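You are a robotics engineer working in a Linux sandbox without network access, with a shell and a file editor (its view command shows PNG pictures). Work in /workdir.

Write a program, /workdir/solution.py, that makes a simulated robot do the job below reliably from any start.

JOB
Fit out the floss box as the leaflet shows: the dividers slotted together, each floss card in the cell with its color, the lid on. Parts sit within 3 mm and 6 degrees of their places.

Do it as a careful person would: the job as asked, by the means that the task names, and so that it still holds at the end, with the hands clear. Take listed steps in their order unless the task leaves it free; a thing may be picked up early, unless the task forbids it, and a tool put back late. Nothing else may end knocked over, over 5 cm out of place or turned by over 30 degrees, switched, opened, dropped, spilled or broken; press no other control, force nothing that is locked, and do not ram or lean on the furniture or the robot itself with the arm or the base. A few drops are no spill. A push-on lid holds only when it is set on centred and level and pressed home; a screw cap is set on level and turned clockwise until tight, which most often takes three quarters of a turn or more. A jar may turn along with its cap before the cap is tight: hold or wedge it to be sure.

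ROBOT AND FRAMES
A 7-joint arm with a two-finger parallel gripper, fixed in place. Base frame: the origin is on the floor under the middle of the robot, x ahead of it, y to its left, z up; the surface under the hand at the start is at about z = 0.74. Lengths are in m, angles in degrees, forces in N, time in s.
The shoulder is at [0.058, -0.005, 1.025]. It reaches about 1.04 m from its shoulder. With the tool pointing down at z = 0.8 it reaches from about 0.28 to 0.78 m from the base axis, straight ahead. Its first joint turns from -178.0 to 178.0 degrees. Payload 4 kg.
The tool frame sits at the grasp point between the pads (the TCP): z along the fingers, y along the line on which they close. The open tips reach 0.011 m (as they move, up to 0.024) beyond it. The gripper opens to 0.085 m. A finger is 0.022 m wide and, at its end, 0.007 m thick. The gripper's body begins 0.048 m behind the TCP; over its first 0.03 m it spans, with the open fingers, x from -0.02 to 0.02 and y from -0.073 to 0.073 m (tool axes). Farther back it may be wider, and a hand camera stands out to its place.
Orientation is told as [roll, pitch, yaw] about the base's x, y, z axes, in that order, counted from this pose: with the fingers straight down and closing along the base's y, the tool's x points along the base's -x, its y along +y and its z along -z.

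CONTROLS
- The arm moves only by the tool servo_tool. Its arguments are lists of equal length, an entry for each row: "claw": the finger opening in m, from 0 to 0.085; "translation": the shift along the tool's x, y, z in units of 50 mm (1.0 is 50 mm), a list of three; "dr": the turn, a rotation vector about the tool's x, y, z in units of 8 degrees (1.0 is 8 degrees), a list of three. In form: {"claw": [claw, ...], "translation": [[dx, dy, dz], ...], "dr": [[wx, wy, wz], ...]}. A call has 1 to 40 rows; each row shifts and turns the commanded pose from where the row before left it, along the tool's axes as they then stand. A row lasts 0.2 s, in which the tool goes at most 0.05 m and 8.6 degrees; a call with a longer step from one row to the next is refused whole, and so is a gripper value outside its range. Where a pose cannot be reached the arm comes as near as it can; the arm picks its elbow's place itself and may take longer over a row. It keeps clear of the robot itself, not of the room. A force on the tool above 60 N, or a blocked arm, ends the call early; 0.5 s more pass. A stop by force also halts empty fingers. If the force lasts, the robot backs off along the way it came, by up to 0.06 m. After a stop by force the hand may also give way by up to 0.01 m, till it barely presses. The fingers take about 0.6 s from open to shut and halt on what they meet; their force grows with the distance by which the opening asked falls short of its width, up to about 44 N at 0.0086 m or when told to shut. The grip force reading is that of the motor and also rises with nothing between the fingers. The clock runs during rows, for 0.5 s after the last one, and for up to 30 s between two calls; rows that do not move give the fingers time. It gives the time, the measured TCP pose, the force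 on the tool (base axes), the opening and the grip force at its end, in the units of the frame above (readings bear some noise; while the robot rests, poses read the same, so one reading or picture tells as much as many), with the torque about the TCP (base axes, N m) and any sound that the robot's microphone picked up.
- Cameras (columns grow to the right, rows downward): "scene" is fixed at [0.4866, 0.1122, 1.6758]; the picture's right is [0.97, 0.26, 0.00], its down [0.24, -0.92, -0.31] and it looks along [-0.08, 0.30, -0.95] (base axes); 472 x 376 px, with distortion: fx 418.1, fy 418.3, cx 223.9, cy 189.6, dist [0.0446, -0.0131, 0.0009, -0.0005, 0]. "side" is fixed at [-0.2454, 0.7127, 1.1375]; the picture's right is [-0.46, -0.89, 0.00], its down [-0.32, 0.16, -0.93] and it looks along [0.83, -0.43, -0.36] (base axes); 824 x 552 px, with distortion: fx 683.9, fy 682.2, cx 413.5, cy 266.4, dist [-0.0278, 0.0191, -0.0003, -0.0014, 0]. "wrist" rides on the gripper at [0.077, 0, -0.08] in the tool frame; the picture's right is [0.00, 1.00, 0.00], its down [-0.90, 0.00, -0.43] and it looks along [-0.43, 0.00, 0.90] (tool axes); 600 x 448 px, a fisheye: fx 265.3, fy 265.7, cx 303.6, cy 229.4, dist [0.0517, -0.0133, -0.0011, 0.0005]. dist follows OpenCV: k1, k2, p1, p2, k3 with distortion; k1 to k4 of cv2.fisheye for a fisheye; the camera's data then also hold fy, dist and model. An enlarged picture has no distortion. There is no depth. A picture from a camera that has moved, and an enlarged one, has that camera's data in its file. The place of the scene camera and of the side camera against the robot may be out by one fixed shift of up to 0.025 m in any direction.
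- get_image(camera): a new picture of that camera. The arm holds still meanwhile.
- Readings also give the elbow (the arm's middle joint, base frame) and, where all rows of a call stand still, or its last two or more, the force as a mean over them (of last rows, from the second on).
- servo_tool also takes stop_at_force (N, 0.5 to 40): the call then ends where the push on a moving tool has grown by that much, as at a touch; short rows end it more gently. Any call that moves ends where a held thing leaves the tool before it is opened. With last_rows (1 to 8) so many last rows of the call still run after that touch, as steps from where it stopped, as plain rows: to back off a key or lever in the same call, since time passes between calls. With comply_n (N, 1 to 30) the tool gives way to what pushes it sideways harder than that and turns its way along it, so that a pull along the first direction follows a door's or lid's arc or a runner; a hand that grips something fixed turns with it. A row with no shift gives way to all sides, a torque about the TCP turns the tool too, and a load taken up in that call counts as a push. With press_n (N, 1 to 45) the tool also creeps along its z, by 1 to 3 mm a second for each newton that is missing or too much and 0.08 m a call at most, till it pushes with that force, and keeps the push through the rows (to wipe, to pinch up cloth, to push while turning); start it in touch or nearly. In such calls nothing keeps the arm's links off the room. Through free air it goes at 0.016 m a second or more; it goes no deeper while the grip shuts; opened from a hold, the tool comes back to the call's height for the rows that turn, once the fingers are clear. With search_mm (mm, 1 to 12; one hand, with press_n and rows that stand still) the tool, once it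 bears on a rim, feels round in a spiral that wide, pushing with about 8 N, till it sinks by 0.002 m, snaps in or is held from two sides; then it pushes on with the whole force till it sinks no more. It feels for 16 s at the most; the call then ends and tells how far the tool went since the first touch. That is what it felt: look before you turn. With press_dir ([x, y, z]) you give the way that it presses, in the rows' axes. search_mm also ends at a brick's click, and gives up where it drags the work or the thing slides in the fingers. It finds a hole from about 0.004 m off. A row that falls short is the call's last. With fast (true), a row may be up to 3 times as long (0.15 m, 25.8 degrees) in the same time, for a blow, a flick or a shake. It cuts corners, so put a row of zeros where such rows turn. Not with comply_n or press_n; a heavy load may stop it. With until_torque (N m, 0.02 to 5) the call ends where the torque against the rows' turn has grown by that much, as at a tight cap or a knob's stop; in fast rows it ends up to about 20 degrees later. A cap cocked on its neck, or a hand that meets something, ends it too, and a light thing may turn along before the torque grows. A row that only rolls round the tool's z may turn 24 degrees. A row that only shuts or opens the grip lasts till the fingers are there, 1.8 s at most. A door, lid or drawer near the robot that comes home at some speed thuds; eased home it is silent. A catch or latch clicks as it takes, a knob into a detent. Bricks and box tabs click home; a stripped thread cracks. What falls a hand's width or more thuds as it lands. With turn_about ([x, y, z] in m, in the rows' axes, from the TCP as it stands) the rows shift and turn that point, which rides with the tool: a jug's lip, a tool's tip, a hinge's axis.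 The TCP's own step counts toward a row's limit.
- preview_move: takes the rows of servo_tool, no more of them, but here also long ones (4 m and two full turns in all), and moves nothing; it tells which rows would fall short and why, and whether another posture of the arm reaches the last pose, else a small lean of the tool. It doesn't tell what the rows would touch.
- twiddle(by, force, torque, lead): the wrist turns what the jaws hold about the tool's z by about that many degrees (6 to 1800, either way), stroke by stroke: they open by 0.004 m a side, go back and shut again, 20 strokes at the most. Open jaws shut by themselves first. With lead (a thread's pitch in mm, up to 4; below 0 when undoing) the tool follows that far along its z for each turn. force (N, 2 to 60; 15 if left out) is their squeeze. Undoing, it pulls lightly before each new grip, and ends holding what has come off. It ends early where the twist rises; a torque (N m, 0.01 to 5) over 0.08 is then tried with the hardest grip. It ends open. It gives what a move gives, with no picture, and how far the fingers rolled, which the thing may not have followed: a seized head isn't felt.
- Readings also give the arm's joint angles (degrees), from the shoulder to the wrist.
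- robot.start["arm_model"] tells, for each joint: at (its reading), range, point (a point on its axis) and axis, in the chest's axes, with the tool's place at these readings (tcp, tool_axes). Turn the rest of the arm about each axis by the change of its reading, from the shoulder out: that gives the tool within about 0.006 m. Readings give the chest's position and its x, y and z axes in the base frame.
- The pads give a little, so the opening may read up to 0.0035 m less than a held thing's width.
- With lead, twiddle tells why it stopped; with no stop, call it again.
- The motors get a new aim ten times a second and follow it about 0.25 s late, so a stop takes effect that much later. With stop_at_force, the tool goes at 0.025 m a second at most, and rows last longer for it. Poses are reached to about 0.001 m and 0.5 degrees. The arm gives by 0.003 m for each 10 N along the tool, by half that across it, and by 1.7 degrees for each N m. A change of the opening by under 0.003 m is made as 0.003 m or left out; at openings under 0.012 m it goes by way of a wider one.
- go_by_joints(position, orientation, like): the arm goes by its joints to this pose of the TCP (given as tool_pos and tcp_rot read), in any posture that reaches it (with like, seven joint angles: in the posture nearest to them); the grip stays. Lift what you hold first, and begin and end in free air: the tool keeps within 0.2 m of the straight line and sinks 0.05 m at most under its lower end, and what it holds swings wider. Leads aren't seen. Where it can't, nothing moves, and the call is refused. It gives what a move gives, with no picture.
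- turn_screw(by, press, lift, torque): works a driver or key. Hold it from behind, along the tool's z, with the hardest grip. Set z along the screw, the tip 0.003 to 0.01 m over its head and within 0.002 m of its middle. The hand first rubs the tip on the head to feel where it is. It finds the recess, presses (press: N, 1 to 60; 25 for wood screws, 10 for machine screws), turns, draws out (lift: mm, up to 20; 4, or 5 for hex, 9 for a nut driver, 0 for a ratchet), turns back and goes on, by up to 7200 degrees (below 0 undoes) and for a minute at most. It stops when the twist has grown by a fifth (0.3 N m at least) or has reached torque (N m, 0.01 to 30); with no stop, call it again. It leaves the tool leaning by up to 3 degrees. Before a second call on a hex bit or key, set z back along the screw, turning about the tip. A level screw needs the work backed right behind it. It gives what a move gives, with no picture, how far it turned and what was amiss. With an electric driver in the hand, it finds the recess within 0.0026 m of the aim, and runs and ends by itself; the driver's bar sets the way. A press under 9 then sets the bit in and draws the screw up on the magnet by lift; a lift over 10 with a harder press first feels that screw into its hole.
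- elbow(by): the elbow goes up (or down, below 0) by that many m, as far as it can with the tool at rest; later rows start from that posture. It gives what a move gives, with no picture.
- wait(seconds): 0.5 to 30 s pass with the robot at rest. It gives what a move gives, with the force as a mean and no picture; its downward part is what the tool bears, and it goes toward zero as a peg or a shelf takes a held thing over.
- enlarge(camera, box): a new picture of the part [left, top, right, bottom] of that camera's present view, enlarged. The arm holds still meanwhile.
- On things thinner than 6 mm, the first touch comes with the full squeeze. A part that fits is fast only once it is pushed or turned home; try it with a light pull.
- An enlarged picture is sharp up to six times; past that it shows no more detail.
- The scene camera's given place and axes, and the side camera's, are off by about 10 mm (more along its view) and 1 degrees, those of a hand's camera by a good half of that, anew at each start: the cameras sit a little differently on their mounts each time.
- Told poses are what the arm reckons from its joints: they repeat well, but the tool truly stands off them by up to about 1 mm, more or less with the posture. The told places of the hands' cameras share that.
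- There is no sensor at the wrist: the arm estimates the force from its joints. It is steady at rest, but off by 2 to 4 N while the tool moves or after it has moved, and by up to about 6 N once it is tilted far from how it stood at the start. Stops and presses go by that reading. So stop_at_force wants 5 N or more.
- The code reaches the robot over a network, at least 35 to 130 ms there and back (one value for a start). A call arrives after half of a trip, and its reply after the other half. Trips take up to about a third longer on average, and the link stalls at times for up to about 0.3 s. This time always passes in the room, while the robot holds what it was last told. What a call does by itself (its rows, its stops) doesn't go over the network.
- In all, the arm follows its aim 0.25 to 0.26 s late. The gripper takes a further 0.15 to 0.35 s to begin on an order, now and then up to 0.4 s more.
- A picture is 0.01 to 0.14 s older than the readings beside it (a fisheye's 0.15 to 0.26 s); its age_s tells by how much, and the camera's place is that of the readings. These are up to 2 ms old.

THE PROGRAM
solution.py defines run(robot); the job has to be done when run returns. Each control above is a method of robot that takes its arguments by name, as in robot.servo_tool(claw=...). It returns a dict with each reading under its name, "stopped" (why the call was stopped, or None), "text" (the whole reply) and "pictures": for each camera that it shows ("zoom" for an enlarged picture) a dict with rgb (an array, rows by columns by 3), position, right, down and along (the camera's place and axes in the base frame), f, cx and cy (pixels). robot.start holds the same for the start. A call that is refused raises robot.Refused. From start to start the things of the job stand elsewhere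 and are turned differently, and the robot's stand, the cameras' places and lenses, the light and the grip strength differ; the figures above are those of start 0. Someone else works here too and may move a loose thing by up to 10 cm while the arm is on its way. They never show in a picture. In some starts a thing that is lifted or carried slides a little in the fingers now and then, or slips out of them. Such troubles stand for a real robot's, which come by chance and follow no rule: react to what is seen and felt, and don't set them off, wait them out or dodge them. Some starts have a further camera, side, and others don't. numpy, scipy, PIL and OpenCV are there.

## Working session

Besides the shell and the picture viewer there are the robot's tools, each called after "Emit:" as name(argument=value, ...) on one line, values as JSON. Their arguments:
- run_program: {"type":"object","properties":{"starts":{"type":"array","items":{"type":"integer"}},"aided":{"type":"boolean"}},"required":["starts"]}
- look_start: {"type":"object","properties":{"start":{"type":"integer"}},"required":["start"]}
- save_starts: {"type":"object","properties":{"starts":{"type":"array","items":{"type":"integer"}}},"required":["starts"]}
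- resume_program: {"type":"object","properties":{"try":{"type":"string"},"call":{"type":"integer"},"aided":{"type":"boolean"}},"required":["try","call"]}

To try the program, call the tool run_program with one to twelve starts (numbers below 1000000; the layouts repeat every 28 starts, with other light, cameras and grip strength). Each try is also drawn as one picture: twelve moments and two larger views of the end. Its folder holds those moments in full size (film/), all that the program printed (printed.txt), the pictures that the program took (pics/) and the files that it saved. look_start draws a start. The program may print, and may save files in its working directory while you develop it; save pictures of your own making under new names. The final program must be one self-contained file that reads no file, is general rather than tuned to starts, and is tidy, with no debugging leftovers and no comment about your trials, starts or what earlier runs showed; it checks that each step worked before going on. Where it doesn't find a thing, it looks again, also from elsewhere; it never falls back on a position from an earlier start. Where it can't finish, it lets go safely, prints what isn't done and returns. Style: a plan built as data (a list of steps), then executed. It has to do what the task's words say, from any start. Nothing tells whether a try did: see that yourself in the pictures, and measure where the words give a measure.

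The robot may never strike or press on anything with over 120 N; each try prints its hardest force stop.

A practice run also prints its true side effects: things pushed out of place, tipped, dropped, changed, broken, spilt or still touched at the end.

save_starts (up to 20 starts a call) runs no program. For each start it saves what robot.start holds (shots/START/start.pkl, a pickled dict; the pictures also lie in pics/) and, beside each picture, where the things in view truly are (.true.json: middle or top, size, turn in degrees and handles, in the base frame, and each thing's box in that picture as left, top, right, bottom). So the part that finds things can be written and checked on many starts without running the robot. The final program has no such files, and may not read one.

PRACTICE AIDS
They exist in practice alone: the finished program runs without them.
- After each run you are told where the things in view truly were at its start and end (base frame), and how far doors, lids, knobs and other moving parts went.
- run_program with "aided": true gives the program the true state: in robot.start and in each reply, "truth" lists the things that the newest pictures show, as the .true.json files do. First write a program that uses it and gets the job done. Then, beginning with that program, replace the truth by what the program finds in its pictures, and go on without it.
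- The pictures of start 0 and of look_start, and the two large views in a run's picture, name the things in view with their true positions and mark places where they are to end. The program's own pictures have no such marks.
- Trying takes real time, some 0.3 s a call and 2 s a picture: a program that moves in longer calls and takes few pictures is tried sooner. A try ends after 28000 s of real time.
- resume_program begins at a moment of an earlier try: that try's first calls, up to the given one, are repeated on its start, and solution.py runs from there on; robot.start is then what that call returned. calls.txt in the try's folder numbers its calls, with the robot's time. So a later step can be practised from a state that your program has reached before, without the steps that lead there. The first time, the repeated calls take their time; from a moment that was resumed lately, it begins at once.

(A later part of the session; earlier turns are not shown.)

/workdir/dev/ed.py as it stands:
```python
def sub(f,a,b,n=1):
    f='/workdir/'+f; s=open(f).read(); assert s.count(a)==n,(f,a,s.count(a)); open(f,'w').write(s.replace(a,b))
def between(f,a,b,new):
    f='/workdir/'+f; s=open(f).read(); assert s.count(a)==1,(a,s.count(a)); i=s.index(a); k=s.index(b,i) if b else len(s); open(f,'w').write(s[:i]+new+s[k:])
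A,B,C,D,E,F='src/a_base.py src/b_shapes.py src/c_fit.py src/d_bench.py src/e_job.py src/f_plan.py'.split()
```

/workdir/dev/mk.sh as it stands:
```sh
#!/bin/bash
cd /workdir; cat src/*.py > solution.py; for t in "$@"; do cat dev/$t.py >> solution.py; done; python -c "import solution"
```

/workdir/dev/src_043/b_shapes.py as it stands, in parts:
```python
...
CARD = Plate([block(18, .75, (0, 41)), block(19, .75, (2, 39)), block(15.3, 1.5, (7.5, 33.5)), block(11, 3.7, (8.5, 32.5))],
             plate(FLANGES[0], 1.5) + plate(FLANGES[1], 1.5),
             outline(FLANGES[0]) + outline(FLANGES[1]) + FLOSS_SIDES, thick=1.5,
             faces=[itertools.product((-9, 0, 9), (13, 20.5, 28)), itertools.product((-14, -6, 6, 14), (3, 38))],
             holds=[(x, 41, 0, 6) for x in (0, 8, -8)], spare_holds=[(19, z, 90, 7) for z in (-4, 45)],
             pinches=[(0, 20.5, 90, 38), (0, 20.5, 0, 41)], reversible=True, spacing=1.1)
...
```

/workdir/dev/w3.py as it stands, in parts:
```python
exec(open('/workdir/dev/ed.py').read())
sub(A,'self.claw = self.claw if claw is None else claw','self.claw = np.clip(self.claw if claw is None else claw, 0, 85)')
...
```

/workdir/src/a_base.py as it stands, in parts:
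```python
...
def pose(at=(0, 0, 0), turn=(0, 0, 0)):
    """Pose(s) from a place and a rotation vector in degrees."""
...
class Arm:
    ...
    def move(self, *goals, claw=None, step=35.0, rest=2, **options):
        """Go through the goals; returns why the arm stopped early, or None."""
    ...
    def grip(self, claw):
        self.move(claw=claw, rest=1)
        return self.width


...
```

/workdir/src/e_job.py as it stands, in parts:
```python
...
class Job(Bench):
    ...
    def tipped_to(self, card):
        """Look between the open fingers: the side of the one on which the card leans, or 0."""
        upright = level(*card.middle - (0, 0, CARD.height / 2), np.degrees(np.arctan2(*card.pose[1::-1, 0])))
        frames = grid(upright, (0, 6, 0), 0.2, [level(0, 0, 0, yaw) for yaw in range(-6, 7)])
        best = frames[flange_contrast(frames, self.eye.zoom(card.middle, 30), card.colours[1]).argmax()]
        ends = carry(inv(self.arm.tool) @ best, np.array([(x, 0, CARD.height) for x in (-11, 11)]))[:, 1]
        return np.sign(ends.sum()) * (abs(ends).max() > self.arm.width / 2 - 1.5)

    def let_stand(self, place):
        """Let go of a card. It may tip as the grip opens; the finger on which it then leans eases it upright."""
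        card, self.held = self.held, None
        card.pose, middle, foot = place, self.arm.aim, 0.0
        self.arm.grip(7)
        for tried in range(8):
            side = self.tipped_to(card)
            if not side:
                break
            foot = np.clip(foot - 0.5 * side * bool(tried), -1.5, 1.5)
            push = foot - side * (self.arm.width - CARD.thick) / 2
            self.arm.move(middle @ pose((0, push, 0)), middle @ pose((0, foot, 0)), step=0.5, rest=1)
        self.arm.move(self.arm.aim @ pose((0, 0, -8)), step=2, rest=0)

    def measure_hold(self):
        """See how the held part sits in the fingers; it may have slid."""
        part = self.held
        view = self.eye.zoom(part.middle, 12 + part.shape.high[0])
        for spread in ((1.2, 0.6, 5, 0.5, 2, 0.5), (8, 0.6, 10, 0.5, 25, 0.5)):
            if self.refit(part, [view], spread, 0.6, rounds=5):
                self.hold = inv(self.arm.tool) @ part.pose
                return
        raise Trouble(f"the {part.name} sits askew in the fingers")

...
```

```bash
cd /workdir; cat src/d_bench.py
```

```text
# ---------------------------------------------------------------- what stands on the table

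class Thing:
    def __init__(self, name, shape, frame, colours=()):
        self.name, self.shape, self.pose, self.colours = name, shape, frame, colours
        self.seat, self.astray, self.missed, self.pushed = None, False, 0, 0

    @property
    def middle(self):
        return carry(self.pose, self.shape.middle[None])[0]


def points_of(things, near, radius):
    """Points on the things' surfaces, within a level distance of a place."""
    clouds = [carry(thing.pose, thing.shape.skin) for thing in things
              if norm((thing.middle - near)[:2]) < radius + norm(thing.shape.high - thing.shape.middle)]
    points = np.vstack(clouds + [np.zeros((0, 3))])
    return points[norm(points[:, :2] - near[:2], axis=1) < radius]


def slab(name, frame, halves):
    return Thing(name, Shape([block(*halves, (-5, 0))]), frame)


class Bench:
    """The robot at the table: where things are, and how it gets about and looks at them."""

    def __init__(self, robot):
        self.arm = Arm(robot)
        self.eye = Eye(self.arm)
        self.box = self.lid = self.mat = self.held = self.hold = None
        self.parts, self.rails, self.trays = [], [], []

    def things(self, *without):
        return [thing for thing in self.parts + self.rails + [self.box, self.lid]
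                if thing and thing is not self.held and thing not in without]

    def cloud(self, near, radius, *without):
        return points_of(self.things(*without) + self.trays + [self.mat] * bool(self.mat), near, radius)

    def screens(self, thing, *without):
        """What may stand between the camera and a thing."""
        near = [other for other in self.things(thing, self.lid, *without) if norm(other.middle - thing.middle) < 100]
        if self.held and self.held not in (thing, self.lid):
            self.held.pose = self.arm.tool @ self.hold
            near.append(self.held)
        return [(other.shape, other.pose) for other in near] + [(PADS, self.arm.tool)] * (thing is self.held)

    def in_box(self, thing):
        return (abs(carry(inv(self.box.pose), thing.middle[None])[0]) < (50, 61, 90 if thing is self.lid else 60)).all()

    def set_box(self, frame):
        for thing in self.things(self.box):
            if thing not in self.rails and self.in_box(thing):
                thing.pose = frame @ inv(self.box.pose) @ thing.pose
        self.box.pose = frame

    # ---- moving

    def move(self, *goals, **options):
        """A move that has to arrive, with what is held still in the hand."""
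        stop = self.arm.move(*goals, **options)
        if stop == SHORT:
            stop = self.arm.move(goals[-1], step=5, stop_at_force=8)
            self.arm.stuck = stop == SHORT
        self.check_hold()
        if stop:
            raise Trouble(f"the arm stopped: {stop}")

    def check_hold(self):
        if self.held:
            thing, self.held.pose = self.held, self.arm.tool @ self.hold
            if self.arm.width < 0.7:
                self.held, thing.astray = None, True
                raise Trouble(f"the {thing.name} slipped out")

    def shortfall(self, frame, cloud, gap):
        """How much higher the hand and its load must be to pass over everything with a gap."""
        load = [(hand_shape(self.arm.width), frame)] + ([(self.held.shape, frame @ self.hold)] if self.held else [])
        corners = np.vstack([carry(place, shape.corners) for shape, place in load])
        cloud = cloud[cloud[:, 2] > corners[:, 2].min() - gap]
        if not len(cloud):
            return 0.0
        near = cdist(corners[:, :2], cloud[:, :2]) < 24
        return max(0.0, (cloud[:, 2] + gap - corners[:, 2:])[near].max(initial=0))

    def travel(self, goal, gap=8.0, claw=None):
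        """Straight up as far as needed, across, and straight down."""
        if self.arm.wound_up() and not self.held:
            self.arm.unwind(TABLE + 300)
        ends = [self.arm.aim, goal]
        cloud = self.cloud((ends[0] + goal)[:3, 3] / 2, norm((ends[0] - goal)[:2, 3]) / 2 + 160)[::3]
        ends = [raised(end, self.shortfall(end, cloud, gap)) for end in ends]
        way = self.arm.between(*ends, 15)
        tops = [frame[2, 3] + lack for frame in way for lack in [self.shortfall(frame, cloud, gap)] if lack > 0.5]
        ends = [raised(end, max([0] + [top - end[2, 3] for top in tops])) for end in ends]
        lift = [ends[0]] * 2 if ends[0][2, 3] > self.arm.aim[2, 3] + 0.5 else []
        if lift and claw is not None:
            self.move(*lift, step=20, rest=0)
            lift = []
        self.move(*lift, *[ends[1]] * (2 if ends[1][2, 3] > goal[2, 3] + 0.5 else 0), goal, claw=claw)

    # ---- looking

    def look(self, at, radius, distance, stands):
        """Pictures of a place from each of the stands; wide ones if no radius is given."""
        views = []
        for stand in stands:
            self.travel(self.eye.stand(at, distance, **stand), gap=15, claw=None if self.held else 85)
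            views.append(self.eye.zoom(at, radius) if radius else self.eye.wide())
        return views

    def refit(self, thing, views, spread, least, **options):
        """Fit a thing near where it is thought to be; tells whether it is there."""
        frame, quality = fit(thing.shape, thing.pose, views, spread, self.screens(thing), **options)
        if quality >= least and thing is self.box:
            self.set_box(level(*frame[:3, 3], yaw_of(frame)))
        elif quality >= least:
            thing.pose = frame
        return quality >= least

    def box_spots(self):
        """Places to look for the box: where the first pictures show its mat, then all round."""
        views = [View(picture) for picture in self.arm.robot.start["pictures"].values()]
        spots = apart([blob([view], np.array([400, 0, TABLE]), 800, 5, MAT_COLOUR, 100) for view in views], 150)
        return ([frame[:3, 3] for _, frame in spots] +
                [level(0, 0, 0, bearing)[:3, :3] @ (580, 0, TABLE) for bearing in (0, 30, 60, -30, -60, 90, -90)])

    def find_empty_box(self):
        for spot in ([self.box.pose[:3, 3]] if self.box else []) + self.box_spots():
            view, = self.look(spot, None, 380, [dict(ahead=16)])
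            score, frame = box_guesses(view, np.r_[spot[:2], TABLE + 8], 220)[0]
            if score > 0.55:
                self.box = Thing("box", BOX, frame)
                return
        raise Trouble("the box is not to be seen")

    def feel_floor(self):
        """The empty box's pose with its height as the fingertips feel it; None if they meet it elsewhere."""
        tool = level(*self.box.pose[:3, 3], self.arm.easy_yaw(self.box.middle)) @ DOWN @ pose((0, 0, -tip_of(0)))
        self.travel(raised(tool, 35), claw=0)
        for height, step in ((7, 5), (-8, 1)):
            if self.arm.move(raised(tool, height), step=step, stop_at_force=7, rest=1):
                break
        rise = self.arm.tool[2, 3] - tool[2, 3]
        self.arm.move(raised(tool, 35), step=15, rest=0)
        return raised(self.box.pose, rise) if abs(rise) < 6 else None

    def measure_box(self, tried):
        """Look at the box from four sides and feel its floor, which also tells how the camera sits on the hand."""
        self.find_empty_box()
        views = self.look(self.box.middle, 85, 190, [dict(lean=0, turn=turn) for turn in (0, -75, 75)] + [{}])
        rough = [fit(BOX, box_guesses(view, self.box.pose[:3, 3], 90)[0][1], [view], (5, 5, 20, 0, 0, 5),
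                     rounds=5, tries=1200)[0] for view in views]
        fine = [fit(BOX_FLOOR, frame, [view], (2, 2, 3, 2, 2, 1)) for frame, view in zip(rough, views)]
        found = [edges_found(BOX_FLOOR, frame, view, 1.5) for (frame, _), view in zip(fine, views)]
        _, self.box.pose, misfit = solve_mount(self.eye.mount, rough[0], views, found)
        if misfit > 1.2 or min(quality for _, quality in fine) < 0.5:
            raise Trouble("the views of the box do not agree")
        touched = self.feel_floor()
        if touched is None:
            raise Trouble("the box's floor is not where it was seen")
        self.eye.mount, self.box.pose, _ = solve_mount(self.eye.mount, touched, views, found, felt=30)
        return True

    def find_trays(self, stand):
        felt = self.box.pose[:3, 3] + (0, 0, FELT_OVER_FLOOR)
        view, = self.look(felt, None, 400, [dict(ahead=16, **stand)])
        self.trays = [slab("tray", frame, np.add(halves, 3)) for _, frame, halves in tray_guesses(view, felt, 480)[:2]]
        image, places = view.plan(self.box.pose[:3, 3] - (0, 0, MAT_UNDER_FLOOR), 280, 2.0)
        green = cv2.morphologyEx(np.uint8(hues(image) @ hues(MAT_COLOUR) > 0.85), cv2.MORPH_OPEN, np.ones((7, 7)))
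        for tray in self.trays:
            green &= (abs(carry(inv(tray.pose), places)[..., :2]) > tray.shape.high[:2]).any(-1)
        if green.any():
            middle, size, yaw = cv2.minAreaRect(np.float32(places[green > 0][:, :2]))
            self.mat = slab("mat", level(*middle, places[0, 0, 2], yaw), np.divide(size, 2))

    def find_parts(self, swing):
        """Find the strips, the cards and the lid on the trays; tells whether all are there."""
        found = []
        for tray in self.trays:
            views = self.look(tray.middle + (0, 0, 15), 175, 330, [dict(swing=s, lean=15) for s in (-swing, swing)])
            frames = grid(tray.pose, (*(tray.shape.high[:2] - 16), 0), 2.5, [np.eye(4), level(0, 0, 0, 90)])
            dividers = apart(hunt(DIVIDER, frames, views, (3, 3, 1, 0, 0, 3), 8, 12), 30)[:4]
            found.append((sum(quality for quality, _ in dividers), dividers, tray, views, frames))
        (*_, card_tray, card_views, card_frames), (_, dividers, _, views, frames) = sorted(found, key=lambda f: f[0])
        free = cdist(frames[:, :2, 3], [frame[:2, 3] for _, frame in dividers]).min(1) > 30
        combs = apart(hunt(COMB, frames[free], views, (3, 3, 1, 0, 0, 3), 6, 12), 30)[:2]
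        cards = apart(hunt(CARD, white_topped(card_frames, card_views, 500), card_views, (3, 3, 1, 0, 0, 3), 18, 12), 30)
        felt = colour_at(card_frames[::200, :3, 3], card_views)
        costs = [[norm(shade(face_colour(CARD, frame, card_views) / felt * 125) - shade(colour)) - quality
                  for quality, frame in cards] for colour in FLOSS.values()]
        cards = [cards[k] for k in linear_sum_assignment(costs)[1]]
        kit = ([("comb strip", COMB, *guess) for guess in combs] + [("tab divider", DIVIDER, *guess) for guess in dividers] +
               [(f"{colour} card", CARD, *guess) for colour, guess in zip(FLOSS, cards)])
        teeth = carry(combs[0][1], np.array([(x, 0, COMB.height) for x in range(-34, 35, 17)]))
        white = (2 * colour_at(teeth, views) + face_colour(COMB, combs[0][1], views)) / 3
        self.parts = [Thing(name, shape, frame, [white if shape is COMB else face_colour(
                          shape, frame, card_views if shape is CARD else views), white])
                      for name, shape, quality, frame in kit if quality > (0.42 if shape is CARD else 0.5)]
        self.rails = [Thing("rails", RAILS[part.shape], part.pose) for part in self.parts]
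        knob = blob(views, frames[:, :3, 3].mean(0) + (0, 0, 45), 190, 2, KNOB_COLOUR, 6)[1]
        self.lid = Thing("lid", LID, raised(knob, -45))
        return len(self.parts) == 16

    def find_kit(self, tried):
        stand, swing = (({}, 26), (dict(lean=10, swing=12), 18), (dict(lean=35, swing=-12), 32))[tried % 3]
        self.find_trays(stand)
        if not self.find_parts(swing):
            raise Trouble("not all parts are to be seen")
        self.find_lid()
        return True

    def find_lid(self):
        """Find the lid by its knob: near where it was, else anywhere on the table."""
        for k, spot in enumerate([self.lid.middle] * 2 + [thing.middle for thing in [self.box] + self.trays]):
            spot, lean = np.r_[spot[:2], self.box.pose[2, 3] + 30], 20 + 4 * k
            views = self.look(spot, 170 if k else 100, 300 if k else 220, [dict(swing=s, lean=lean) for s in (-20, 20)])
            knobs = [blob(views, spot + (0, 0, z), 170 if k else 60, 2, KNOB_COLOUR, 6) for z in range(5, 75, 5)]
            score, knob = max(knobs, key=lambda guess: guess[0])
            if k and score > 0.4:
                views = self.look(knob[:3, 3] - (0, 0, 20), 100, 220, [dict(swing=s, lean=lean) for s in (-20, 20)])
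            found = hunt(LID, grid(knob, (4, 4, 6), 2, LID_TURNS) @ level(0, 0, -44), views, (3, 3, 4, 3, 3, 3), 1, 10)
            if score > 0.4 and (found[0][0] < 0.45 or self.lid.astray):
                found += hunt(LID, grid(knob, (3, 3, 6), 3, LID_TILTS) @ level(0, 0, -44), views, (3, 3, 4, 5, 5, 4), 4, 4)
            quality, frame = apart(found, 0)[0]
            if score > 0.4 and quality > 0.42:
                self.lid.pose = level(*frame[:3, 3], yaw_of(frame)) if tilt_of(frame) < 2 else frame
                self.lid.astray = False
                return
        raise Trouble("the lid is not to be seen")

    def check_box(self, view):
        """Correct the box's pose from a picture; where it has been moved, find it again. Tells if it was there."""
        if self.refit(self.box, [view], (4, 4, 0, 0, 0, 3), 0.42 if self.in_box(self.lid) else 0.55):
            return True
        if self.held is self.lid:
            raise Trouble("the box is not to be seen under the lid")
        for lean in (20, 0, 35):
            views = self.look(self.box.middle, 190, 330, [dict(swing=s, lean=lean, ahead=22) for s in (-12, 12)])
            frames = grid(self.box.pose, (120, 120, 0), 4, [level(0, 0, 0, yaw) for yaw in range(-45, 46, 5)])
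            quality, frame = hunt(BOX, frames, views, (4, 4, 0, 0, 0, 4), 3, 10)[0]
            if quality > 0.45:
                self.set_box(frame)
                return False
        raise Trouble("the box is not to be seen")

    def by_seat(self, part):
        """Whether a part is in or over its seat, as far as is known."""
        return part.seat is not None and norm((part.middle - (self.box.pose @ part.seat)[:3, 3])[:2]) < 9

    def read_seat(self, part, view):
        """Find how a part rests in its seat; tells whether it is there."""
        seat = self.box.pose @ part.seat
        if part.shape is CARD:
            whites = sample(view.rgb, view.pixels(carry(self.box.pose, COMB_TOPS)))[0]
            scores = flange_contrast(seat @ RESTS, view, whites[np.argsort(whites.min(1))[-6:]].mean(0))
            frame, there = seat @ RESTS[scores.argmax()], scores.max() > (0.22 if self.in_box(self.lid) else 0.36)
        else:
            frame, quality = fit(part.shape, seat, [view], (1.5, 1.5, 2, 6, 2, 2), self.screens(part))
            there = quality > 0.6
        if there:
            part.pose, part.astray = frame, False
        return there

    def glance(self, shape, frame, aside=0.0):
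        """A picture from over an upright part, along its length, or from so many degrees aside."""
        middle = carry(frame, shape.middle[None])[0]
        turn = wrap(yaw_of(frame) - self.arm.easy_yaw(middle), period=180)
        swing, lean = level(0, 0, 0, turn % 180)[:2, 0] * aside
        radius = 80 if norm(middle - self.box.middle) < 70 else 35 + shape.high[0] / 2
        return self.look(middle, radius, 170 + 1.5 * aside, [dict(lean=lean, swing=swing, turn=turn, ahead=2)])[0]

    def look_in_box(self, part):
        """Look for a part in its seat, and at the cards next to it; tells whether it is there."""
        view = self.glance(part.shape, self.box.pose @ part.seat)
        if not self.check_box(view):
            view = self.glance(part.shape, self.box.pose @ part.seat)
        for other in self.parts:
            if other is not part and other.shape is CARD and self.by_seat(other) and norm(other.seat - part.seat) < 20:
                self.read_seat(other, view)
        return self.read_seat(part, view)

    def ground_under(self, points):
        heights = np.full(len(points), self.box.pose[2, 3] - TABLE_UNDER_FLOOR)
        for ground in [self.mat] * bool(self.mat) + self.trays:
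            heights[(abs(carry(inv(ground.pose), points)[:, :2]) < ground.shape.high[:2]).all(1)] = ground.pose[2, 3]
        return heights

    def inland(self, point):
        """How far a place lies inside the area of the trays and the box."""
        corners = np.vstack([carry(thing.pose, thing.shape.corners) for thing in self.trays + [self.box]])
        return cv2.pointPolygonTest(cv2.convexHull(np.float32(corners[:, :2])), point[:2], True)

    def can_rest(self, thing, cloud):
        """Whether a thing could lie like that: not sunk into the ground or the box, and borne round its middle."""
        skin = carry(thing.pose, thing.shape.skin)
        gaps = skin[:, 2] - self.ground_under(skin)
        borne = np.float32(skin[np.minimum(gaps, KDTree(cloud).query(skin, distance_upper_bound=4)[0]) < 3, :2])
        return (np.percentile(gaps, 2) > -2.5 and BOX.room(self.box.pose, skin) > -2.4 and len(borne) > 2 and
                cv2.pointPolygonTest(cv2.convexHull(borne), thing.middle[:2], True) > -4)

    def search(self, part, spot, turn):
        """Look for a part round a spot, however it lies there: (how sure it is, pose). Over 1 is sure."""
        floor = np.r_[spot[:2], self.box.pose[2, 3] - TABLE_UNDER_FLOOR]
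        stands = [dict(lean=13 + 29 * np.cos(a), swing=29 * np.sin(a)) for a in np.radians(turn + np.array([120, 0, 240]))]
        views = self.look(floor + (0, 0, 25), 115, 250, stands)
        if norm(self.box.middle - floor) < 110:
            self.refit(self.box, views, (4, 4, 0, 0, 0, 3), 0.5)
        known = [thing for thing in self.things(part, self.lid) if norm(thing.middle - floor) < 210]
        cloud, bearers = self.cloud(floor, 210, part, self.lid), self.cloud(floor, 210, part)
        views = [without_edges(view, known, cloud) for view in views]

        def judged(seed):
            guess = Thing(part.name, part.shape, seed)
            others = self.screens(guess, part)
            guess.pose, _ = fit(part.shape, seed, views, (3, 3, 3, 10, 6, 6), others)
            edges, paint = support(part, guess.pose, views, others, cloud)
            sure = (edges + 0.3 * paint) / (0.47 if self.in_box(guess) else 0.6)
            sure *= np.clip(1 + self.inland(guess.middle) / 60, 0.65, 1)
            return sure * (paint > 0.3 and self.can_rest(guess, bearers)), guess.pose

        guesses = [judged(part.pose)]
        if guesses[0][0] < 1.1:
            guesses += [judged(seed) for _, seed in unlike(part.shape, scan(part, views, floor, cloud), 20)]
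        return apart(guesses, 0)[0]

    def locate(self, part):
        """Bring a part's pose up to date."""
        if self.by_seat(part):
            in_doubt = part.astray
            if self.look_in_box(part) and not (in_doubt and abs(part.pose[2, 2]) < 0.97):
                return
        elif not part.astray and abs(part.pose[2, 2]) > 0.93:
            views = [self.glance(part.shape, part.pose, aside) for aside in (24, 0)]
            if self.refit(part, views, (10, 6, 0.3, 8, 0.3, 4), 0.55, rounds=5, tries=1500):
                return
        part.astray, guesses = True, []
        round_about = [part.middle + level(0, 0, 0, bearing)[:3, 0] * 110 for bearing in range(0, 360, 60)]
        for k, spot in enumerate([part.middle] * 2 + [spot for spot in round_about if self.inland(spot) > -30]):
            guesses.append(self.search(part, spot, 50 * (k % 2)))
            if guesses[-1][0] > 1:
                break
        sure, frame = apart(guesses, 0)[0]
        if sure < 0.75:
            raise Trouble(f"the {part.name} is not to be seen")
        part.pose, part.astray = frame, False
```

```bash
cd /workdir; cat src/c_fit.py; ls; ls runs 2>/dev/null | tail -5
```

```text
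# ---------------------------------------------------------------- fitting shapes to pictures

def match(shape, frames, view, slack, points, ways):
    """For each of many poses: how well the points lie on the picture's edges, within slack mm."""
    maps = view.edges(shape.faint, int(np.clip(round(slack / view.grain(frames[0, :3, 3])), 1, 14)))
    scores = []
    for chunk in np.array_split(frames, 1 + len(frames) * len(points) // 300000):
        uv, ahead = np.split(view.pixels(carry(chunk, np.vstack([points, points + ways]))), 2, axis=1)
        way = np.arctan2(ahead[..., 0] - uv[..., 0], uv[..., 1] - ahead[..., 1]) * (WAYS / np.pi)
        inside = view.shows(uv)
        u, v = np.moveaxis(np.where(inside[..., None], uv + 0.5, 0).astype(int), -1, 0)
        scores.append(np.where(inside, maps[np.round(way).astype(int) % WAYS, v, u], 50).sum(1) / 255)
    return np.concatenate(scores)


def nudged(shape, frame, by):
    """The pose shifted along and turned about the shape's own axes, at its middle."""
    return frame @ pose(shape.middle + by[..., :3], by[..., 3:]) @ pose(-shape.middle)


def edge_offsets(view, faint, points, ways, reach):
    """Where the strongest edge lies across each point, to a fraction of a pixel."""
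    uv = view.pixels(points)
    along = view.pixels(points + 0.1 * ways) - uv
    along /= norm(along, axis=1, keepdims=True) + 1e-9
    across = along[:, ::-1] * (-1, 1)
    ticks = np.arange(-reach - 1, reach + 1.01, 0.5)
    line = uv[:, None] + across[:, None] * ticks[:, None]
    profile = sum(sample(view.tones(faint), line + k * along[:, None]) for k in (-2, -1, 0, 1, 2)) / 5
    slope = norm(profile[:, 2:] - profile[:, :-2], axis=2)
    best = slope[:, 1:-1].argmax(1) + 1
    a, b, c = (slope[np.arange(len(best)), best + k] for k in (-1, 0, 1))
    offset = ticks[best + 1] + 0.25 * (a - c) / np.minimum(a - 2 * b + c, -1e-9)
    weight = ((b >= a) & (b >= c) & (b > 0.015)) * b / (b + 0.03)
    return uv + across * offset[:, None], across, weight


def edges_found(shape, frame, view, reach, others=()):
    """The shape's visible points and the edges found near them; very fine pixels count for less."""
    keep = shape.seen(frame, view, others)
    keep[0] |= not keep.any()
    points, ways = shape.points[keep], shape.ways[keep] @ frame[:3, :3].T
    scale = max(1.0, 0.28 / view.grain(frame[:3, 3]))
    uv, across, weight = edge_offsets(view, shape.faint, carry(frame, points), ways, reach * scale)
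    return points, uv, across / scale, weight


def fit(shape, frame, views, spread, others=(), rounds=4, tries=500):
    """The pose near frame that suits the pictures best, and the share of its edges that are found (0 to 1).

    spread tells how far it may be off: along and about the shape's own axes.
    """
    spread, by = np.asarray(spread, float), np.zeros(6)
    sway = max(spread[:3].max(), np.radians(spread[3:].max()) * norm(shape.high - shape.low) / 3)
    rng = np.random.default_rng(0)
    crowd = by[None]
    for k in range(rounds):
        scale = 0.5 ** k
        keeps = [np.flatnonzero(shape.seen(nudged(shape, frame, by), view, others)) for view in views]
        keeps = [keep[::1 + len(keep) // 130] for keep in keeps]
        crowd = np.vstack([crowd, crowd[rng.integers(len(crowd), size=tries)] +
                           rng.uniform(-1, 1, (tries, 6)) * spread * scale])
        frames = nudged(shape, frame, crowd)
        score = sum(match(shape, frames, view, sway * scale / 4, shape.points[keep], shape.ways[keep])
                    for view, keep in zip(views, keeps)) / max(1, sum(map(len, keeps)))
        crowd = crowd[np.argsort(0.01 * ((crowd / np.maximum(spread, 1e-9)) ** 2).sum(1) - score)[:12]]
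        by = crowd[0]
    for reach in (3, 2, 1.5):
        found = [(view, *edges_found(shape, nudged(shape, frame, by), view, reach, others)) for view in views]
        weight = np.concatenate([f[4] for f in found])
        for _ in range(2):
            frames = nudged(shape, frame, by + np.vstack([np.zeros(6), 0.01 * np.eye(6)]))
            misses = np.hstack([((view.pixels(carry(frames, points)) - uv) * across).sum(2)
                                for view, points, uv, across, _ in found])
            slopes = (misses[1:] - misses[0]) / 0.01
            pull = slopes * weight / (1 + (misses[0] / (0.4 * reach)) ** 2)
            prior = 10 / np.maximum(spread, 1e-4) ** 2
            by = by - np.linalg.solve(pull @ slopes.T + np.diag(prior), pull @ misses[0] + prior * by)
    return nudged(shape, frame, by), float((np.minimum(1, 1.5 * weight) * (abs(misses[0]) < 1.3)).mean())


CHROMA = np.float32([[1, 0], [-.5, .866], [-.5, -.866]])


def hues(rgb):
    """Colours as unit vectors of hue, shortened where they are grey."""
    rgb = np.asarray(rgb, np.float32)
    chroma = rgb @ CHROMA / (rgb.max(-1, keepdims=True) + 20)
    return chroma / np.maximum(norm(chroma, axis=-1, keepdims=True), 0.2)


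def blob(views, middle, half, grain, colour, width):
    """The place on the level plane through middle where all views show most of a hue, and how much."""
    plans = [view.plan(middle, half, grain) for view in views]
    score = np.min([cv2.GaussianBlur(np.float32(hues(image) @ hues(colour) > 0.88), (0, 0), width / grain)
                    for image, _ in plans], 0)
    best = np.unravel_index(score.argmax(), score.shape)
    return score[best], level(*plans[0][1][best])


def box_guesses(view, middle, half):
    """Level poses at which the picture shows the pattern of the cells' colours, best first."""
    image, places = view.plan(middle, half, 2.0)
    colour = cv2.GaussianBlur(hues(image), (0, 0), 1.0)
    wanted = hues(list(COLOURS.values()))
    likeness = [np.exp(-((colour - w) ** 2).sum(2) / 0.2) for w in wanted]
    guesses = []
    for yaw in range(0, 360, 5):
        score = 0
        for like, (x, y) in zip(likeness, CELLS.values()):
            for dx, dy, _ in carry(level(0, 0, 0, yaw), np.array([(x, y + d, 0) for d in (-10, 0, 10)])):
                score = score + np.roll(like, (-round(dy / 2), -round(dx / 2)), (0, 1))
        best = np.unravel_index(score.argmax(), score.shape)
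        guesses.append((score[best] / 30, level(*places[best], yaw)))
    return sorted(guesses, key=lambda guess: -guess[0])


def solve_mount(mount, box, views, found, felt=0.0):
    """The camera's mount and the box's pose that explain the edges found from several sides; also the worst misfit.

    felt is the weight of the box's given height.
    """
    def misses(x):
        slips = x[10:].reshape(-1, 3)
        out = [x[:3] / 10, x[3:6], 12 * slips.ravel(), felt * (x[8:9] - box[2, 3])]
        for view, slip, (points, uv, across, weight) in zip(views, slips, found):
            view.frame = view.tool @ mount @ pose(x[:3], x[3:6])
            out.append(((view.pixels(carry(level(*x[6:10]), points) + slip) - uv) * across).sum(1) * weight)
        return np.concatenate(out)

    start = np.r_[np.zeros(6), box[:3, 3], yaw_of(box), np.zeros(3 * len(views))]
    x = least_squares(misses, least_squares(misses, start).x, loss="soft_l1").x
    return mount @ pose(x[:3], x[3:6]), level(*x[6:10]), abs(x[10:]).max()


def tray_guesses(view, middle, half):
    """Rectangles of cool felt on the warm table, best first: (contrast, pose, half sizes)."""
    image, places = view.plan(middle, half, 2.0)
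    red, _, blue = np.moveaxis(image.astype(np.float32), -1, 0)
    warmth = np.minimum((red - blue) / (red + blue + 20), 0.25)
    warmth[hues(image) @ hues(MAT_COLOUR) > 0.8] = 0.25
    centre, sides, guesses = (len(image) - 1) / 2, (66, 71), []
    for yaw in np.arange(0, 180, 1.5):
        turned = cv2.warpAffine(warmth, cv2.getRotationMatrix2D((centre, centre), yaw, 1), warmth.shape)
        rims = []
        for axis, side in zip((1, 0), sides):
            strip = cv2.blur(turned, (2, 110) if axis else (110, 2))
            step = np.minimum(np.roll(strip, -2, axis) - np.roll(strip, 2, axis), 0.12)
            rims += [(axis, side, step), (axis, -side, np.minimum(-step, 0.12))]
        score = sum(np.roll(cv2.dilate(step, np.ones((1, 9) if axis else (9, 1))), -side, axis)
                    for axis, side, step in rims)
        for _ in range(2):
            cell = np.unravel_index(score.argmax(), score.shape)
            ends = [cell[axis] + side - 6 + np.roll(step, 6 - side - cell[axis], axis).take(cell[1 - axis], 1 - axis)[:13].argmax()
                    for axis, side, step in rims]
            (x1, x0), (y1, y0) = 2.0 * (np.reshape(ends, (2, 2)) - centre)
            guesses.append((score[cell] / 4, level(*middle, yaw) @ level((x0 + x1) / 2, (y0 + y1) / 2, 0),
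                            ((x1 - x0) / 2, (y1 - y0) / 2)))
            cv2.circle(score, cell[::-1], 100, 0, -1)
    return apart(guesses, 200)


def apart(guesses, distance):
    """Guesses (score, pose, ...) by falling score, without those that lie near a better one."""
    kept = []
    for guess in sorted(guesses, key=lambda guess: -guess[0]):
        if all(norm(guess[1][:3, 3] - other[1][:3, 3]) > distance for other in kept):
            kept.append(guess)
    return kept


def grid(frame, halves, step, turns):
    """Poses over a block of places round frame, each with all the given turns."""
    ticks = [np.arange(-(h // step), h // step + 1) * step for h in halves]
    places = pose(np.stack(np.meshgrid(*ticks), -1).reshape(-1, 3))
    return (frame @ places[:, None] @ np.asarray(turns)[None]).reshape(-1, 4, 4)


def hunt(shape, frames, views, spread, count, distance, others=()):
    """Fit the shape at the most promising of many poses: (share of edges found, pose), best first."""
    score = sum(match(shape, frames, view, 2.5, *shape.rough) for view in views)
    best = np.argsort(-score)[:400 * count]
    seeds = apart(zip(score[best], frames[best]), distance)[:count]
    return apart([fit(shape, seed, views, spread, others)[::-1] for _, seed in seeds], distance)


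def white_topped(frames, views, count):
    """So many of the poses of a card at which all views show its upper edge whitest."""
    tops, rises = carry(frames, np.array([(x, 0, CARD.height) for x in range(-14, 15, 7)])), []
    for view in views:
        white = cv2.GaussianBlur(view.rgb, (0, 0), 0.8).min(2)
        near = np.ones((2 * round(2 / view.grain(frames[0, :3, 3])) + 1,) * 2)
        rise = cv2.dilate(white, near) / np.float32(cv2.medianBlur(white, 61) + 10.0)
        rises.append(sample(rise, view.pixels(tops)).min(1))
    return frames[np.argsort(-np.min(rises, 0))[:count]]


def colour_at(points, views):
    return np.median(np.vstack([sample(view.rgb, view.pixels(points))[0] for view in views]), 0)


def face_colour(shape, frame, views):
    """The colour of a plate in the view that faces it best."""
    return colour_at(carry(frame, shape.faces[0]), [max(views, key=lambda view: abs((inv(frame) @ view.frame)[1, 3]))])


def shade(rgb):
    """A colour as hue with strength, and brightness: nearby values look alike."""
    rgb = np.asarray(rgb, np.float32)
    peak = rgb.max(-1, keepdims=True) + 1
    return np.concatenate([rgb @ CHROMA / peak, 0.35 * np.log(peak)], -1)


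def likeness(view, colour):
    """For each pixel: how much it looks like a colour, in more or less light (0 to 255)."""
    off = (shade(cv2.blur(view.rgb, (5, 5))) - shade(colour)) * (1, 1, 0.6)
    return np.uint8(255 * np.exp(-(off ** 2).sum(-1) / (0.12 + 0.25 * norm(shade(colour)[:2])) ** 2))


def flange_contrast(frames, view, white):
    """For each pose of an upright card: how much whiter its upper flange is than what lies beside it."""
    rgb = cv2.GaussianBlur(view.rgb, (0, 0), 0.8) / np.float32(white)
    whiteness = 3 * rgb.min(2) - 2 * rgb.max(2)
    whiteness = np.clip(whiteness / np.float32(np.percentile(whiteness, 99.5)), 0, 1)
    eyes = carry(inv(frames), view.frame[None, :3, 3])[:, 0]
    foot = 7.5 * eyes[:, 1] / eyes[:, 2]
    low, high = np.minimum(foot, 0) - 0.75, np.maximum(foot, 0) + 0.75
    lines = np.stack([0 * foot - 0.35, 0 * foot + 0.35, foot, low - 0.5, high + 0.5], 1)
    points = np.stack(np.broadcast_arrays(np.linspace(-15, 15, 11), lines[..., None], CARD.height), -1)
    found = sample(whiteness, view.pixels(carry(frames, points.reshape(len(frames), -1, 3))))
    return found.reshape(points.shape[:3]).mean(2) @ (0.35, 0.35, 0.3, -0.5, -0.5)


# ---------------------------------------------------------------- searching for a part that lies anyhow

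VOXEL = 2.5


def way_of(view, points, ways):
    """Which of the WAYS directions edges have in a picture."""
    along = view.pixels(points + ways) - view.pixels(points)
    return np.round(np.arctan2(along[..., 0], -along[..., 1]) * (WAYS / np.pi)).astype(int) % WAYS


def in_sight(view, points, cloud):
    """Which points are in the picture and not behind the cloud."""
    cell = VOXEL / view.grain(points.reshape(-1, 3).mean(0))
    size = (np.array(view.rgb.shape[1::-1]) / cell).astype(int) + 2

    def cells(places):
        u, v = np.moveaxis(np.clip(view.pixels(places) / cell + 1, 0, size).astype(int), -1, 0)
        return (u, v), norm(places - view.frame[:3, 3], axis=-1)

    nearest = np.full(size + 1, np.inf)
    np.minimum.at(nearest, *cells(cloud))
    index, distance = cells(points)
    return view.shows(view.pixels(points)) & (distance < nearest[index] + 2 * VOXEL)


def without_edges(view, things, cloud):
    """A copy of a view in which the edges of known things are wiped out."""
    maps = view.edges(False, None).copy()
    for thing in things:
        points, ways = carry(thing.pose, thing.shape.points), thing.shape.ways @ thing.pose[:3, :3].T
        keep = thing.shape.seen(thing.pose, view, ()) & in_sight(view, points, cloud)
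        ends = np.round(view.pixels(points[keep, None] + ways[keep, None] * [[-1.5], [1.5]])).astype(int).tolist()
        for (a, b), way in zip(ends, way_of(view, points[keep], ways[keep])):
            for k in (-1, 0, 1):
                cv2.line(maps[(way + k) % WAYS], a, b, 0, round(1.8 / view.grain(points[0])) + 1)
    view = copy.copy(view)
    view.cache = {(False, None): maps}
    return view


def attitudes(shape):
    """Turns that cover all ways in which a plate can lie."""
    step, roll = np.degrees(5.5 / (shape.high - shape.middle)[[0, 2]])
    angles = [(yaw, pitch, turn) for pitch in np.arange(0, 90 + step / 2, step)
              for yaw in np.arange(0, 360 if pitch else 180, step / max(np.cos(np.radians(pitch)), 0.1))
              for turn in np.arange(0, 360, 90 / round(90 / roll))]
    return pose(turn=Rotation.from_euler("ZYX", angles, degrees=True).as_rotvec(degrees=True))


def scan(part, views, floor, cloud):
    """For each attitude the place over floor at which most of the part's edges and colours show: (score, pose)."""
    shape, ticks = part.shape, VOXEL * np.arange(-50, 51)
    places = np.stack(np.meshgrid(VOXEL * np.arange(44), ticks, ticks, indexing="ij")[::-1], -1).reshape(-1, 3) + floor
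    strides = len(ticks) ** np.arange(3)
    pad, span = 24 * strides[2], 28 * strides[2]
    volumes = []
    for view in views:
        maps = np.concatenate([view.edges(False, round(VOXEL / view.grain(floor))),
                               [likeness(view, colour) for colour in part.colours]])
        shown = in_sight(view, places, cloud)
        u, v = np.where(shown[:, None], view.pixels(places) + 0.5, 0).astype(int).T
        volumes.append(np.pad(np.where(shown, maps[:, v, u], 50) // 4, ((0, 0), (pad, pad))))

    @functools.lru_cache(200)
    def evidence(layers):
        return sum(volume[layer].astype(np.uint16) for volume, layer in zip(volumes, layers))

    turns = attitudes(shape)
    points = np.vstack([shape.rough[0], *shape.faces])
    offsets = pad + np.round(carry(turns, points - shape.middle) / VOXEL).astype(int) @ strides
    ways = np.stack([way_of(view, floor, carry(turns, shape.rough[1])) for view in views], -1).tolist()
    paints = [[WAYS + k] * len(views) for k, face in enumerate(shape.faces) for _ in face]
    for turn, starts, layers in zip(turns, offsets, ways):
        score = np.zeros(span, np.uint16)
        for start, layer in zip(starts, layers + paints):
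            score += evidence(tuple(layer))[start:start + span]
        best = score.argmax()
        yield score[best] / (64 * len(views) * len(points)), pose(places[best]) @ turn @ pose(-shape.middle)


def unlike(shape, guesses, count):
    """The best guesses (score, pose) that differ from each other."""
    probes = shape.middle + (shape.high - shape.middle) * [(-1, 0, 0), (1, 0, 0), (0, 0, 1)]
    kept, taken = [], np.full((1, 3, 3), np.inf)
    for score, frame in sorted(guesses, key=lambda guess: -guess[0]):
        if len(kept) < count and norm(taken - carry(frame, probes), axis=2).max(1).min() > 8:
            kept.append((score, frame))
            taken = np.concatenate([taken, carry(frame @ np.array(shape.twins), probes)])
    return kept


def support(part, frame, views, others, cloud):
    """How well the views bear out a pose, by edges and by colours (0 to 1)."""
    shape, edges, paints = part.shape, [], []
    for view in views:
        keep = shape.seen(frame, view, others)
        edges.append((match(shape, frame[None], view, 0.5, shape.points[keep], shape.ways[keep])[0], keep.sum()))
        for face, colour in zip(shape.faces, part.colours):
            points = carry(frame, face)
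            shown = in_sight(view, points, cloud)
            paints.append((sample(likeness(view, colour), view.pixels(points))[0][shown].sum() / 255, shown.sum()))
    (edges, many), (paints, some) = np.sum(edges, 0), np.sum(paints, 0)
    return edges / (many + 30), paints / (some + 1)
dev
pics
runs
shots
solution.py
src
start0
044_start16
044_start21
045_start11
045_start16
046_start16
```

```bash
cd /workdir; grep '^res' runs/046_start16/log.txt; cat dev/w4.py; cat dev/lib.py; sed -n 1,40p runs/046_start16/log.txt | cut -c1-170
```

```text
res d2.9 -0/0.43/0 > 0 -0.0
res d2.5 -1/0.42/4 +0/0.45/0 > 0 -0.0
res d2.4 -1/0.39/3 +1/0.31/3 -1/0.41/2 +1/0.33/3 -1/0.37/4 +1/0.33/4 +0/0.42/2 > 2 -1.4
res d3.2 +1/0.31/3 -1/0.37/4 +1/0.32/4 -1/0.39/3 +1/0.29/4 -1/0.37/3 +1/0.31/4 -0/0.44/3 > 6 -2.8!
res d2.7 +0/0.45/0 > 0 +0.1
res d2.7 +1/0.34/4 +1/0.33/3 -1/0.39/3 +1/0.32/4 -1/0.39/3 -0/0.47/0 > 0 -0.7
res d3.2 -0/0.47/0 > 0 -0.7
res d3.1 -0/0.39/0 > 0 -1.3
res d2.6 -1/0.34/0 +1/0.22/6 +1/0.23/6 -0/0.36/3 > 10 +1.7!
res d2.8 -0/0.38/0 > 0 -1.1
res d3.3 -0/0.34/0 > 0 -1.1
res d2.2 -0/0.35/0 > 0 -1.1
res d2.4 -1/0.32/2 -0/0.38/0 > 0 -1.7
res d2.8 +1/0.29/3 +0/0.35/3 > 3 +0.5!
res d2.6 +0/0.33/4 > 4 +0.5!
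res d2.8 -0/0.34/0 > 0 +0.3
res d2.3 -0/0.35/0 > 0 -0.3
res d2.6 -0/0.38/0 > 0 -0.3
res d2.4 +0/0.39/0 > 0 +0.5
res d3.0 +0/0.41/0 > 0 -0.3
res d2.0 +0/0.37/0 > 0 -0.3
res d2.6 -0/0.41/0 > 0 -0.3
res d2.3 +0/0.38/0 > 0 -0.3
res d3.0 +0/0.34/0 > 0 -0.3
res d2.7 -1/0.30/5 +0/0.37/0 > 0 +0.3
res d2.3 -0/0.36/0 > 0 +0.3
res d2.2 +0/0.35/0 > 0 +1.1
res d2.4 -1/0.36/4 -1/0.36/4 -1/0.35/4 -1/0.34/3 -1/0.33/4 -1/0.34/2 -1/0.35/3 -1/0.34/3 > 0 +1.1
res d2.8 +0/0.38/0 > 0 +0.5
res d2.5 -1/0.36/6 -1/0.33/5 +0/0.39/2 > 2 +1.1
exec(open('/workdir/dev/lib.py').read())
a=sys.argv[1:]; run=a[0]; ims=[]
for n in a[1:]:
    v=V(run,int(n)); ims.append(v.rgb)
montage(ims,3,500,names=a[1:])
import glob,pickle,sys,time
src=''.join(open(f).read() for f in sorted(glob.glob('/workdir/src/*.py')))
exec(compile(src,'core','exec'))
np.set_printoptions(precision=2,suppress=True,linewidth=160)
def montage(ims,cols,size,out='/workdir/dev/a.png',names=None):
    o=[]
    for i,im in enumerate(ims):
        if im.ndim==2: im=np.dstack([np.clip(im*(255 if im.max()<=1.5 else 1),0,255).astype(np.uint8)]*3)
        k=size/max(im.shape[:2]); im=cv2.resize(im[:,:,::-1],None,fx=k,fy=k,interpolation=cv2.INTER_AREA if k<1 else cv2.INTER_CUBIC)
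        c=np.zeros((size,size,3),np.uint8); c[:im.shape[0],:im.shape[1]]=im[:size,:size]
        if names: cv2.putText(c,str(names[i]),(3,14),0,0.45,(0,255,255),1)
        o.append(c)
    while len(o)%cols: o.append(o[0]*0)
    cv2.imwrite(out,np.vstack([np.hstack(o[i:i+cols]) for i in range(0,len(o),cols)]))
def loadview(e,mount):
    v=View.__new__(View); v.rgb=e['rgb']; v.lens=e['lens']; v.tool=e['tool']; v.width=e['width']; v.frame=v.tool@mount; v.cache={}; return v
def loadrun(s,run='012'):
    return pickle.load(open(f'/workdir/runs/{run}_start{s}/data.pkl','rb'))
S12=[2,3,4,5,6,7,8,10,13,17,22,25]
def overlay(v,items,k=1,im=None):
    im=cv2.resize(v.rgb,None,fx=k,fy=k,interpolation=cv2.INTER_CUBIC) if im is None else im
    for it in items:
        sh,T=it[:2]; col=it[2] if len(it)>2 else (255,0,255)
        keep=sh.seen(T,v,it[3] if len(it)>3 else [])
        for u in (v.pixels(carry(T,sh.points[keep]))+.5)*k-.5:
            if abs(u).max()<5000: cv2.circle(im,(int(u[0]*16),int(u[1]*16)),12,col,-1,cv2.LINE_AA,4)
    return im
SH=lambda n: COMB if 'comb' in n else DIVIDER if 'div' in n else CARD
def restore(j,st):
    j.box=Thing('box',BOX,st['box']) if st['box'] is not None else None
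    j.lid=Thing('lid',LID,st['lid']) if st['lid'] is not None else None
    j.parts=[Thing(n,SH(n),T) for n,T,_ in st['parts']]
    for p,(n,T,seat) in zip(j.parts,st['parts']): p.seat=seat
    for p,c,a in zip(j.parts,st.get('colours',[]),st.get('astray',[])): p.colours=c; p.astray=a
    j.rails=[Thing('rails',RAILS[p.shape],T) for p,T in zip(j.parts,st['rails'])]
    g=[slab(n,T,h) for n,T,h in st['ground']]; j.trays=[t for t in g if t.name=='tray']; j.mat=([t for t in g if t.name=='mat']+[None])[0]
    j.held=None if st['held'] is None else j.lid if st['held']=='lid' else j.parts[st['held']]; j.hold=st['hold']
    return j
class FakeRobot:
    def __init__(s,start=0): s.start=pickle.load(open(f'/workdir/shots/{start}/start.pkl','rb'))
def V(run,n):
    d=glob.glob(f'/workdir/runs/{run}*')[0]; e=pickle.load(open(f'{d}/v{n}.pkl','rb')); e['rgb']=cv2.imdecode(e['png'],1)
    v=loadview(e,e['state']['mount']); v.state=e['state']; v.truth=e['truth']; v.n=n; return v
def J(v):
    j=restore(Job(FakeRobot()),v.state); j.eye.mount=v.state['mount']
    j.arm.__class__=type('A',(Arm,),dict(tool=v.tool,width=v.width)); j.arm.aim=v.tool
    if j.held: j.held.pose=v.tool@j.hold
    return j
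def marks(v,sh,T,others=(),k=1,im=None):
    im=cv2.resize(v.rgb,None,fx=k,fy=k,interpolation=cv2.INTER_CUBIC) if im is None else im
    pts,uv,ac,w=edges_found(sh,T,v,1.5,others); p=v.pixels(carry(T,pts)); ok=np.minimum(1,1.5*w)*(abs(((p-uv)*ac).sum(1))<1.3)
    for u,o in zip((p+.5)*k-.5,ok): cv2.circle(im,(int(u[0]*16),int(u[1]*16)),16,(0,255,0) if o>.6 else (255,255,0) if o>0 else (255,0,0),-1,cv2.LINE_AA,4)
    return im
    move c1 t192.3 [497.9 481.5 807.4] [ -0.1   0.2   0.  -86.2] e[-0.4  0.  -0.3] w18.4 j[ 30  54 -28  71 -71] F[1.0, 0.5, -0.4]  
    move c2 t193.7 [497.9 481.5 807.6] [ -0.1   0.2   0.  -86.2] e w1.6 j[ 30  54 -28  71 -71] F[1.1, 0.4, -0.1]  
    move c3 t194.8 [498.6 482.  814.7] [ -0.1   0.2   0.  -86.1] e[ 0.3  0.5 -0. ] w1.6 j[ 30  54 -28  72 -72] F[0.5, -0.6, -1.8]  
    move c4 t196.4 [498.2 481.7 810.8] [ -0.1   0.2   0.  -86.2] e[-0.1  0.2 -0.1] w1.6 j[ 30  54 -28  71 -72] F[0.0, 0.6, -1.2]  
    move c5 t197.9 [498.2 481.6 810.8] [ -0.1   0.2   0.  -86.1] e w6.0 j[ 30  54 -28  71 -72] F[0.1, 0.7, -1.4]  
  view 1 call 6
  tipped teal card -0/0.43/0 w6.0 v1
    move c7 t199.5 [498.2 481.5 819. ] [ -0.1   0.2   0.  -86.1] e[-0.1 -0.1  0.1] w6.0 j[ 30  54 -28  72 -72] F[0.1, 1.4, -2.4]  
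    move c8 t200.3 [498.2 481.5 819.1] [ -0.1   0.2   0.  -86.1] e w6.0 j[ 30  53 -28  72 -72] F[0.3, 1.6, -2.6]  
res d2.9 -0/0.43/0 > 0 -0.0
    move c9 t201.7 [498.7 481.6 807.5] [ -0.2   0.3   0.  -86.1] e[ 0.4  0.1 -0.2] w18.0 j[ 30  54 -28  71 -72] F[-0.1, -0.3, -0.1]  
    move c10 t203.1 [498.7 481.7 807.7] [ -0.2   0.3   0.  -86.1] e w1.6 j[ 30  54 -28  71 -72] F[0.0, -0.3, -0.1]  
    move c11 t204.1 [498.7 481.7 815.3] [ -0.1   0.2   0.  -86.1] e[0.4 0.2 0.6] w1.6 j[ 30  54 -28  72 -72] F[0.9, 0.2, -2.0]  
    move c12 t205.7 [497.9 481.7 811.2] [ -0.2   0.3   0.  -86.2] e[-0.4  0.2  0.3] w1.6 j[ 30  54 -28  71 -72] F[1.7, 0.0, -0.8]  
  TILT c13 servo_tool tea +1.1/4
    move c13 t207.0 [498.  481.7 811.5] [ -0.2   0.3   0.  -86.2] e w7.2 j[ 30  54 -28  71 -72] F[1.7, 0.0, -0.5]  
  view 2 call 14
  tipped teal card -1/0.42/4 w7.2 v2
  TILT c15 servo_tool tea -0.3/0
    move c15 t210.4 [498.3 481.8 810.8] [ -0.2   0.3   0.  -86.2] e[ 0.2  0.2 -0.3] w7.2 j[ 30  54 -28  71 -72] F[0.0, -0.1, -0.4]  
  view 3 call 16
  tipped teal card +0/0.45/0 w7.2 v3
    move c17 t212.1 [498.1 481.8 819.8] [ -0.1   0.2   0.  -86.2] e[-0.1  0.1  0.9] w7.2 j[ 30  53 -27  72 -72] F[0.1, 0.7, -1.3]  
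    move c18 t212.9 [498.  481.5 819.2] [ -0.2   0.3   0.  -86.2] e w7.2 j[ 30  53 -27  72 -72] F[-0.1, 0.8, -1.3]  
res d2.5 -1/0.42/4 +0/0.45/0 > 0 -0.0
    move c19 t214.2 [498.2 481.6 810.3] [ -0.2   0.3   0.  -86.1] e[-0.1  0.1  0.2] w18.0 j[ 30  54 -28  71 -72] F[-0.7, 1.4, 0.4]  
    move c20 t215.6 [498.3 481.5 810.4] [ -0.2   0.3   0.  -86.1] e w1.6 j[ 30  54 -28  71 -72] F[-0.9, 1.4, 0.8]  
    move c21 t216.6 [498.2 481.5 815.4] [ -0.2   0.3   0.  -86.1] e[-0.1  0.   0.7] w1.6 j[ 30  54 -27  72 -72] F[-0.1, 1.4, -1.5]  
    move c22 t218.2 [498.4 481.8 811.3] [ -0.2   0.3   0.  -86.1] e[0.1 0.3 0.4] w1.6 j[ 30  54 -28  71 -72] F[0.3, 0.0, 0.4]  
  TILT c23 servo_tool tea +1.1/3
    move c23 t219.6 [498.4 481.8 811.4] [ -0.2   0.3   0.  -86.1] e w6.4 j[ 30  54 -28  71 -72] F[0.5, -0.1, 0.3]  
  view 4 call 24
  tipped teal card -1/0.39/3 w6.4 v4
    move c25 t222.6 [498.5 481.6 811.2] [ -0.2   0.3   0.  -86.1] e[ 0.1 -0.   0.1] w6.4 j[ 30  54 -28  71 -72] F[0.9, 0.7, 1.0]  
  view 5 call 26
  tipped teal card +1/0.31/3 w6.4 v5
    move c27 t225.7 [498.5 481.5 811.2] [ -0.2   0.3   0.  -86.1] e[-0.2 -0.5  0.1] w6.4 j[ 30  54 -27  71 -72] F[1.4, 0.9, -0.5]  
  view 6 call 28
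  tipped teal card -1/0.41/2 w6.4 v6
    move c29 t228.9 [498.4 481.9 811.6] [ -0.2   0.3   0.  -86.2] e[0.  0.3 0.5] w6.4 j[ 30  54 -27  72 -72] F[0.8, 0.4, 1.1]  
```

```bash
cd /workdir; cp -r src dev/src_046; python - <<'E'
exec(open('dev/ed.py').read())
between(E,'    def let_stand(self, place):','    def measure_hold','''    def let_stand(self, place):
        """Let go of a card. It may tip as the grip opens; the finger on which it then leans eases it upright, bit by bit."""
        card, self.held = self.held, None
        card.pose, middle = place, self.arm.aim
        play = (self.arm.grip(7) - CARD.thick) / 2
        pushes, before = {1: play - 0.8, -1: play - 0.8, 0: 0}, 0
        for _ in range(10):
            side = self.tipped_to(card)
            if not side:
                break
            pushes[before] += 0.4 if side == before else -0.3
            self.arm.move(middle @ pose((0, -side * min(pushes[side], play + 1), 0)), middle, step=0.4, rest=1)
            before = side
        self.arm.move(self.arm.aim @ pose((0, 0, -8)), step=2, rest=0)

''')
sub(E,'pushes, before = {1: play - 0.8, -1: play - 0.8, 0: 0}, 0','nudges, before = dict.fromkeys((-1, 0, 1), play - 0.8), 0')
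sub(E,'pushes[before] +=','nudges[before] +=')
sub(E,'min(pushes[side], play + 1)','min(nudges[side], play + 1)')
E
dev/mk.sh tail
```

```text
(no output)
```

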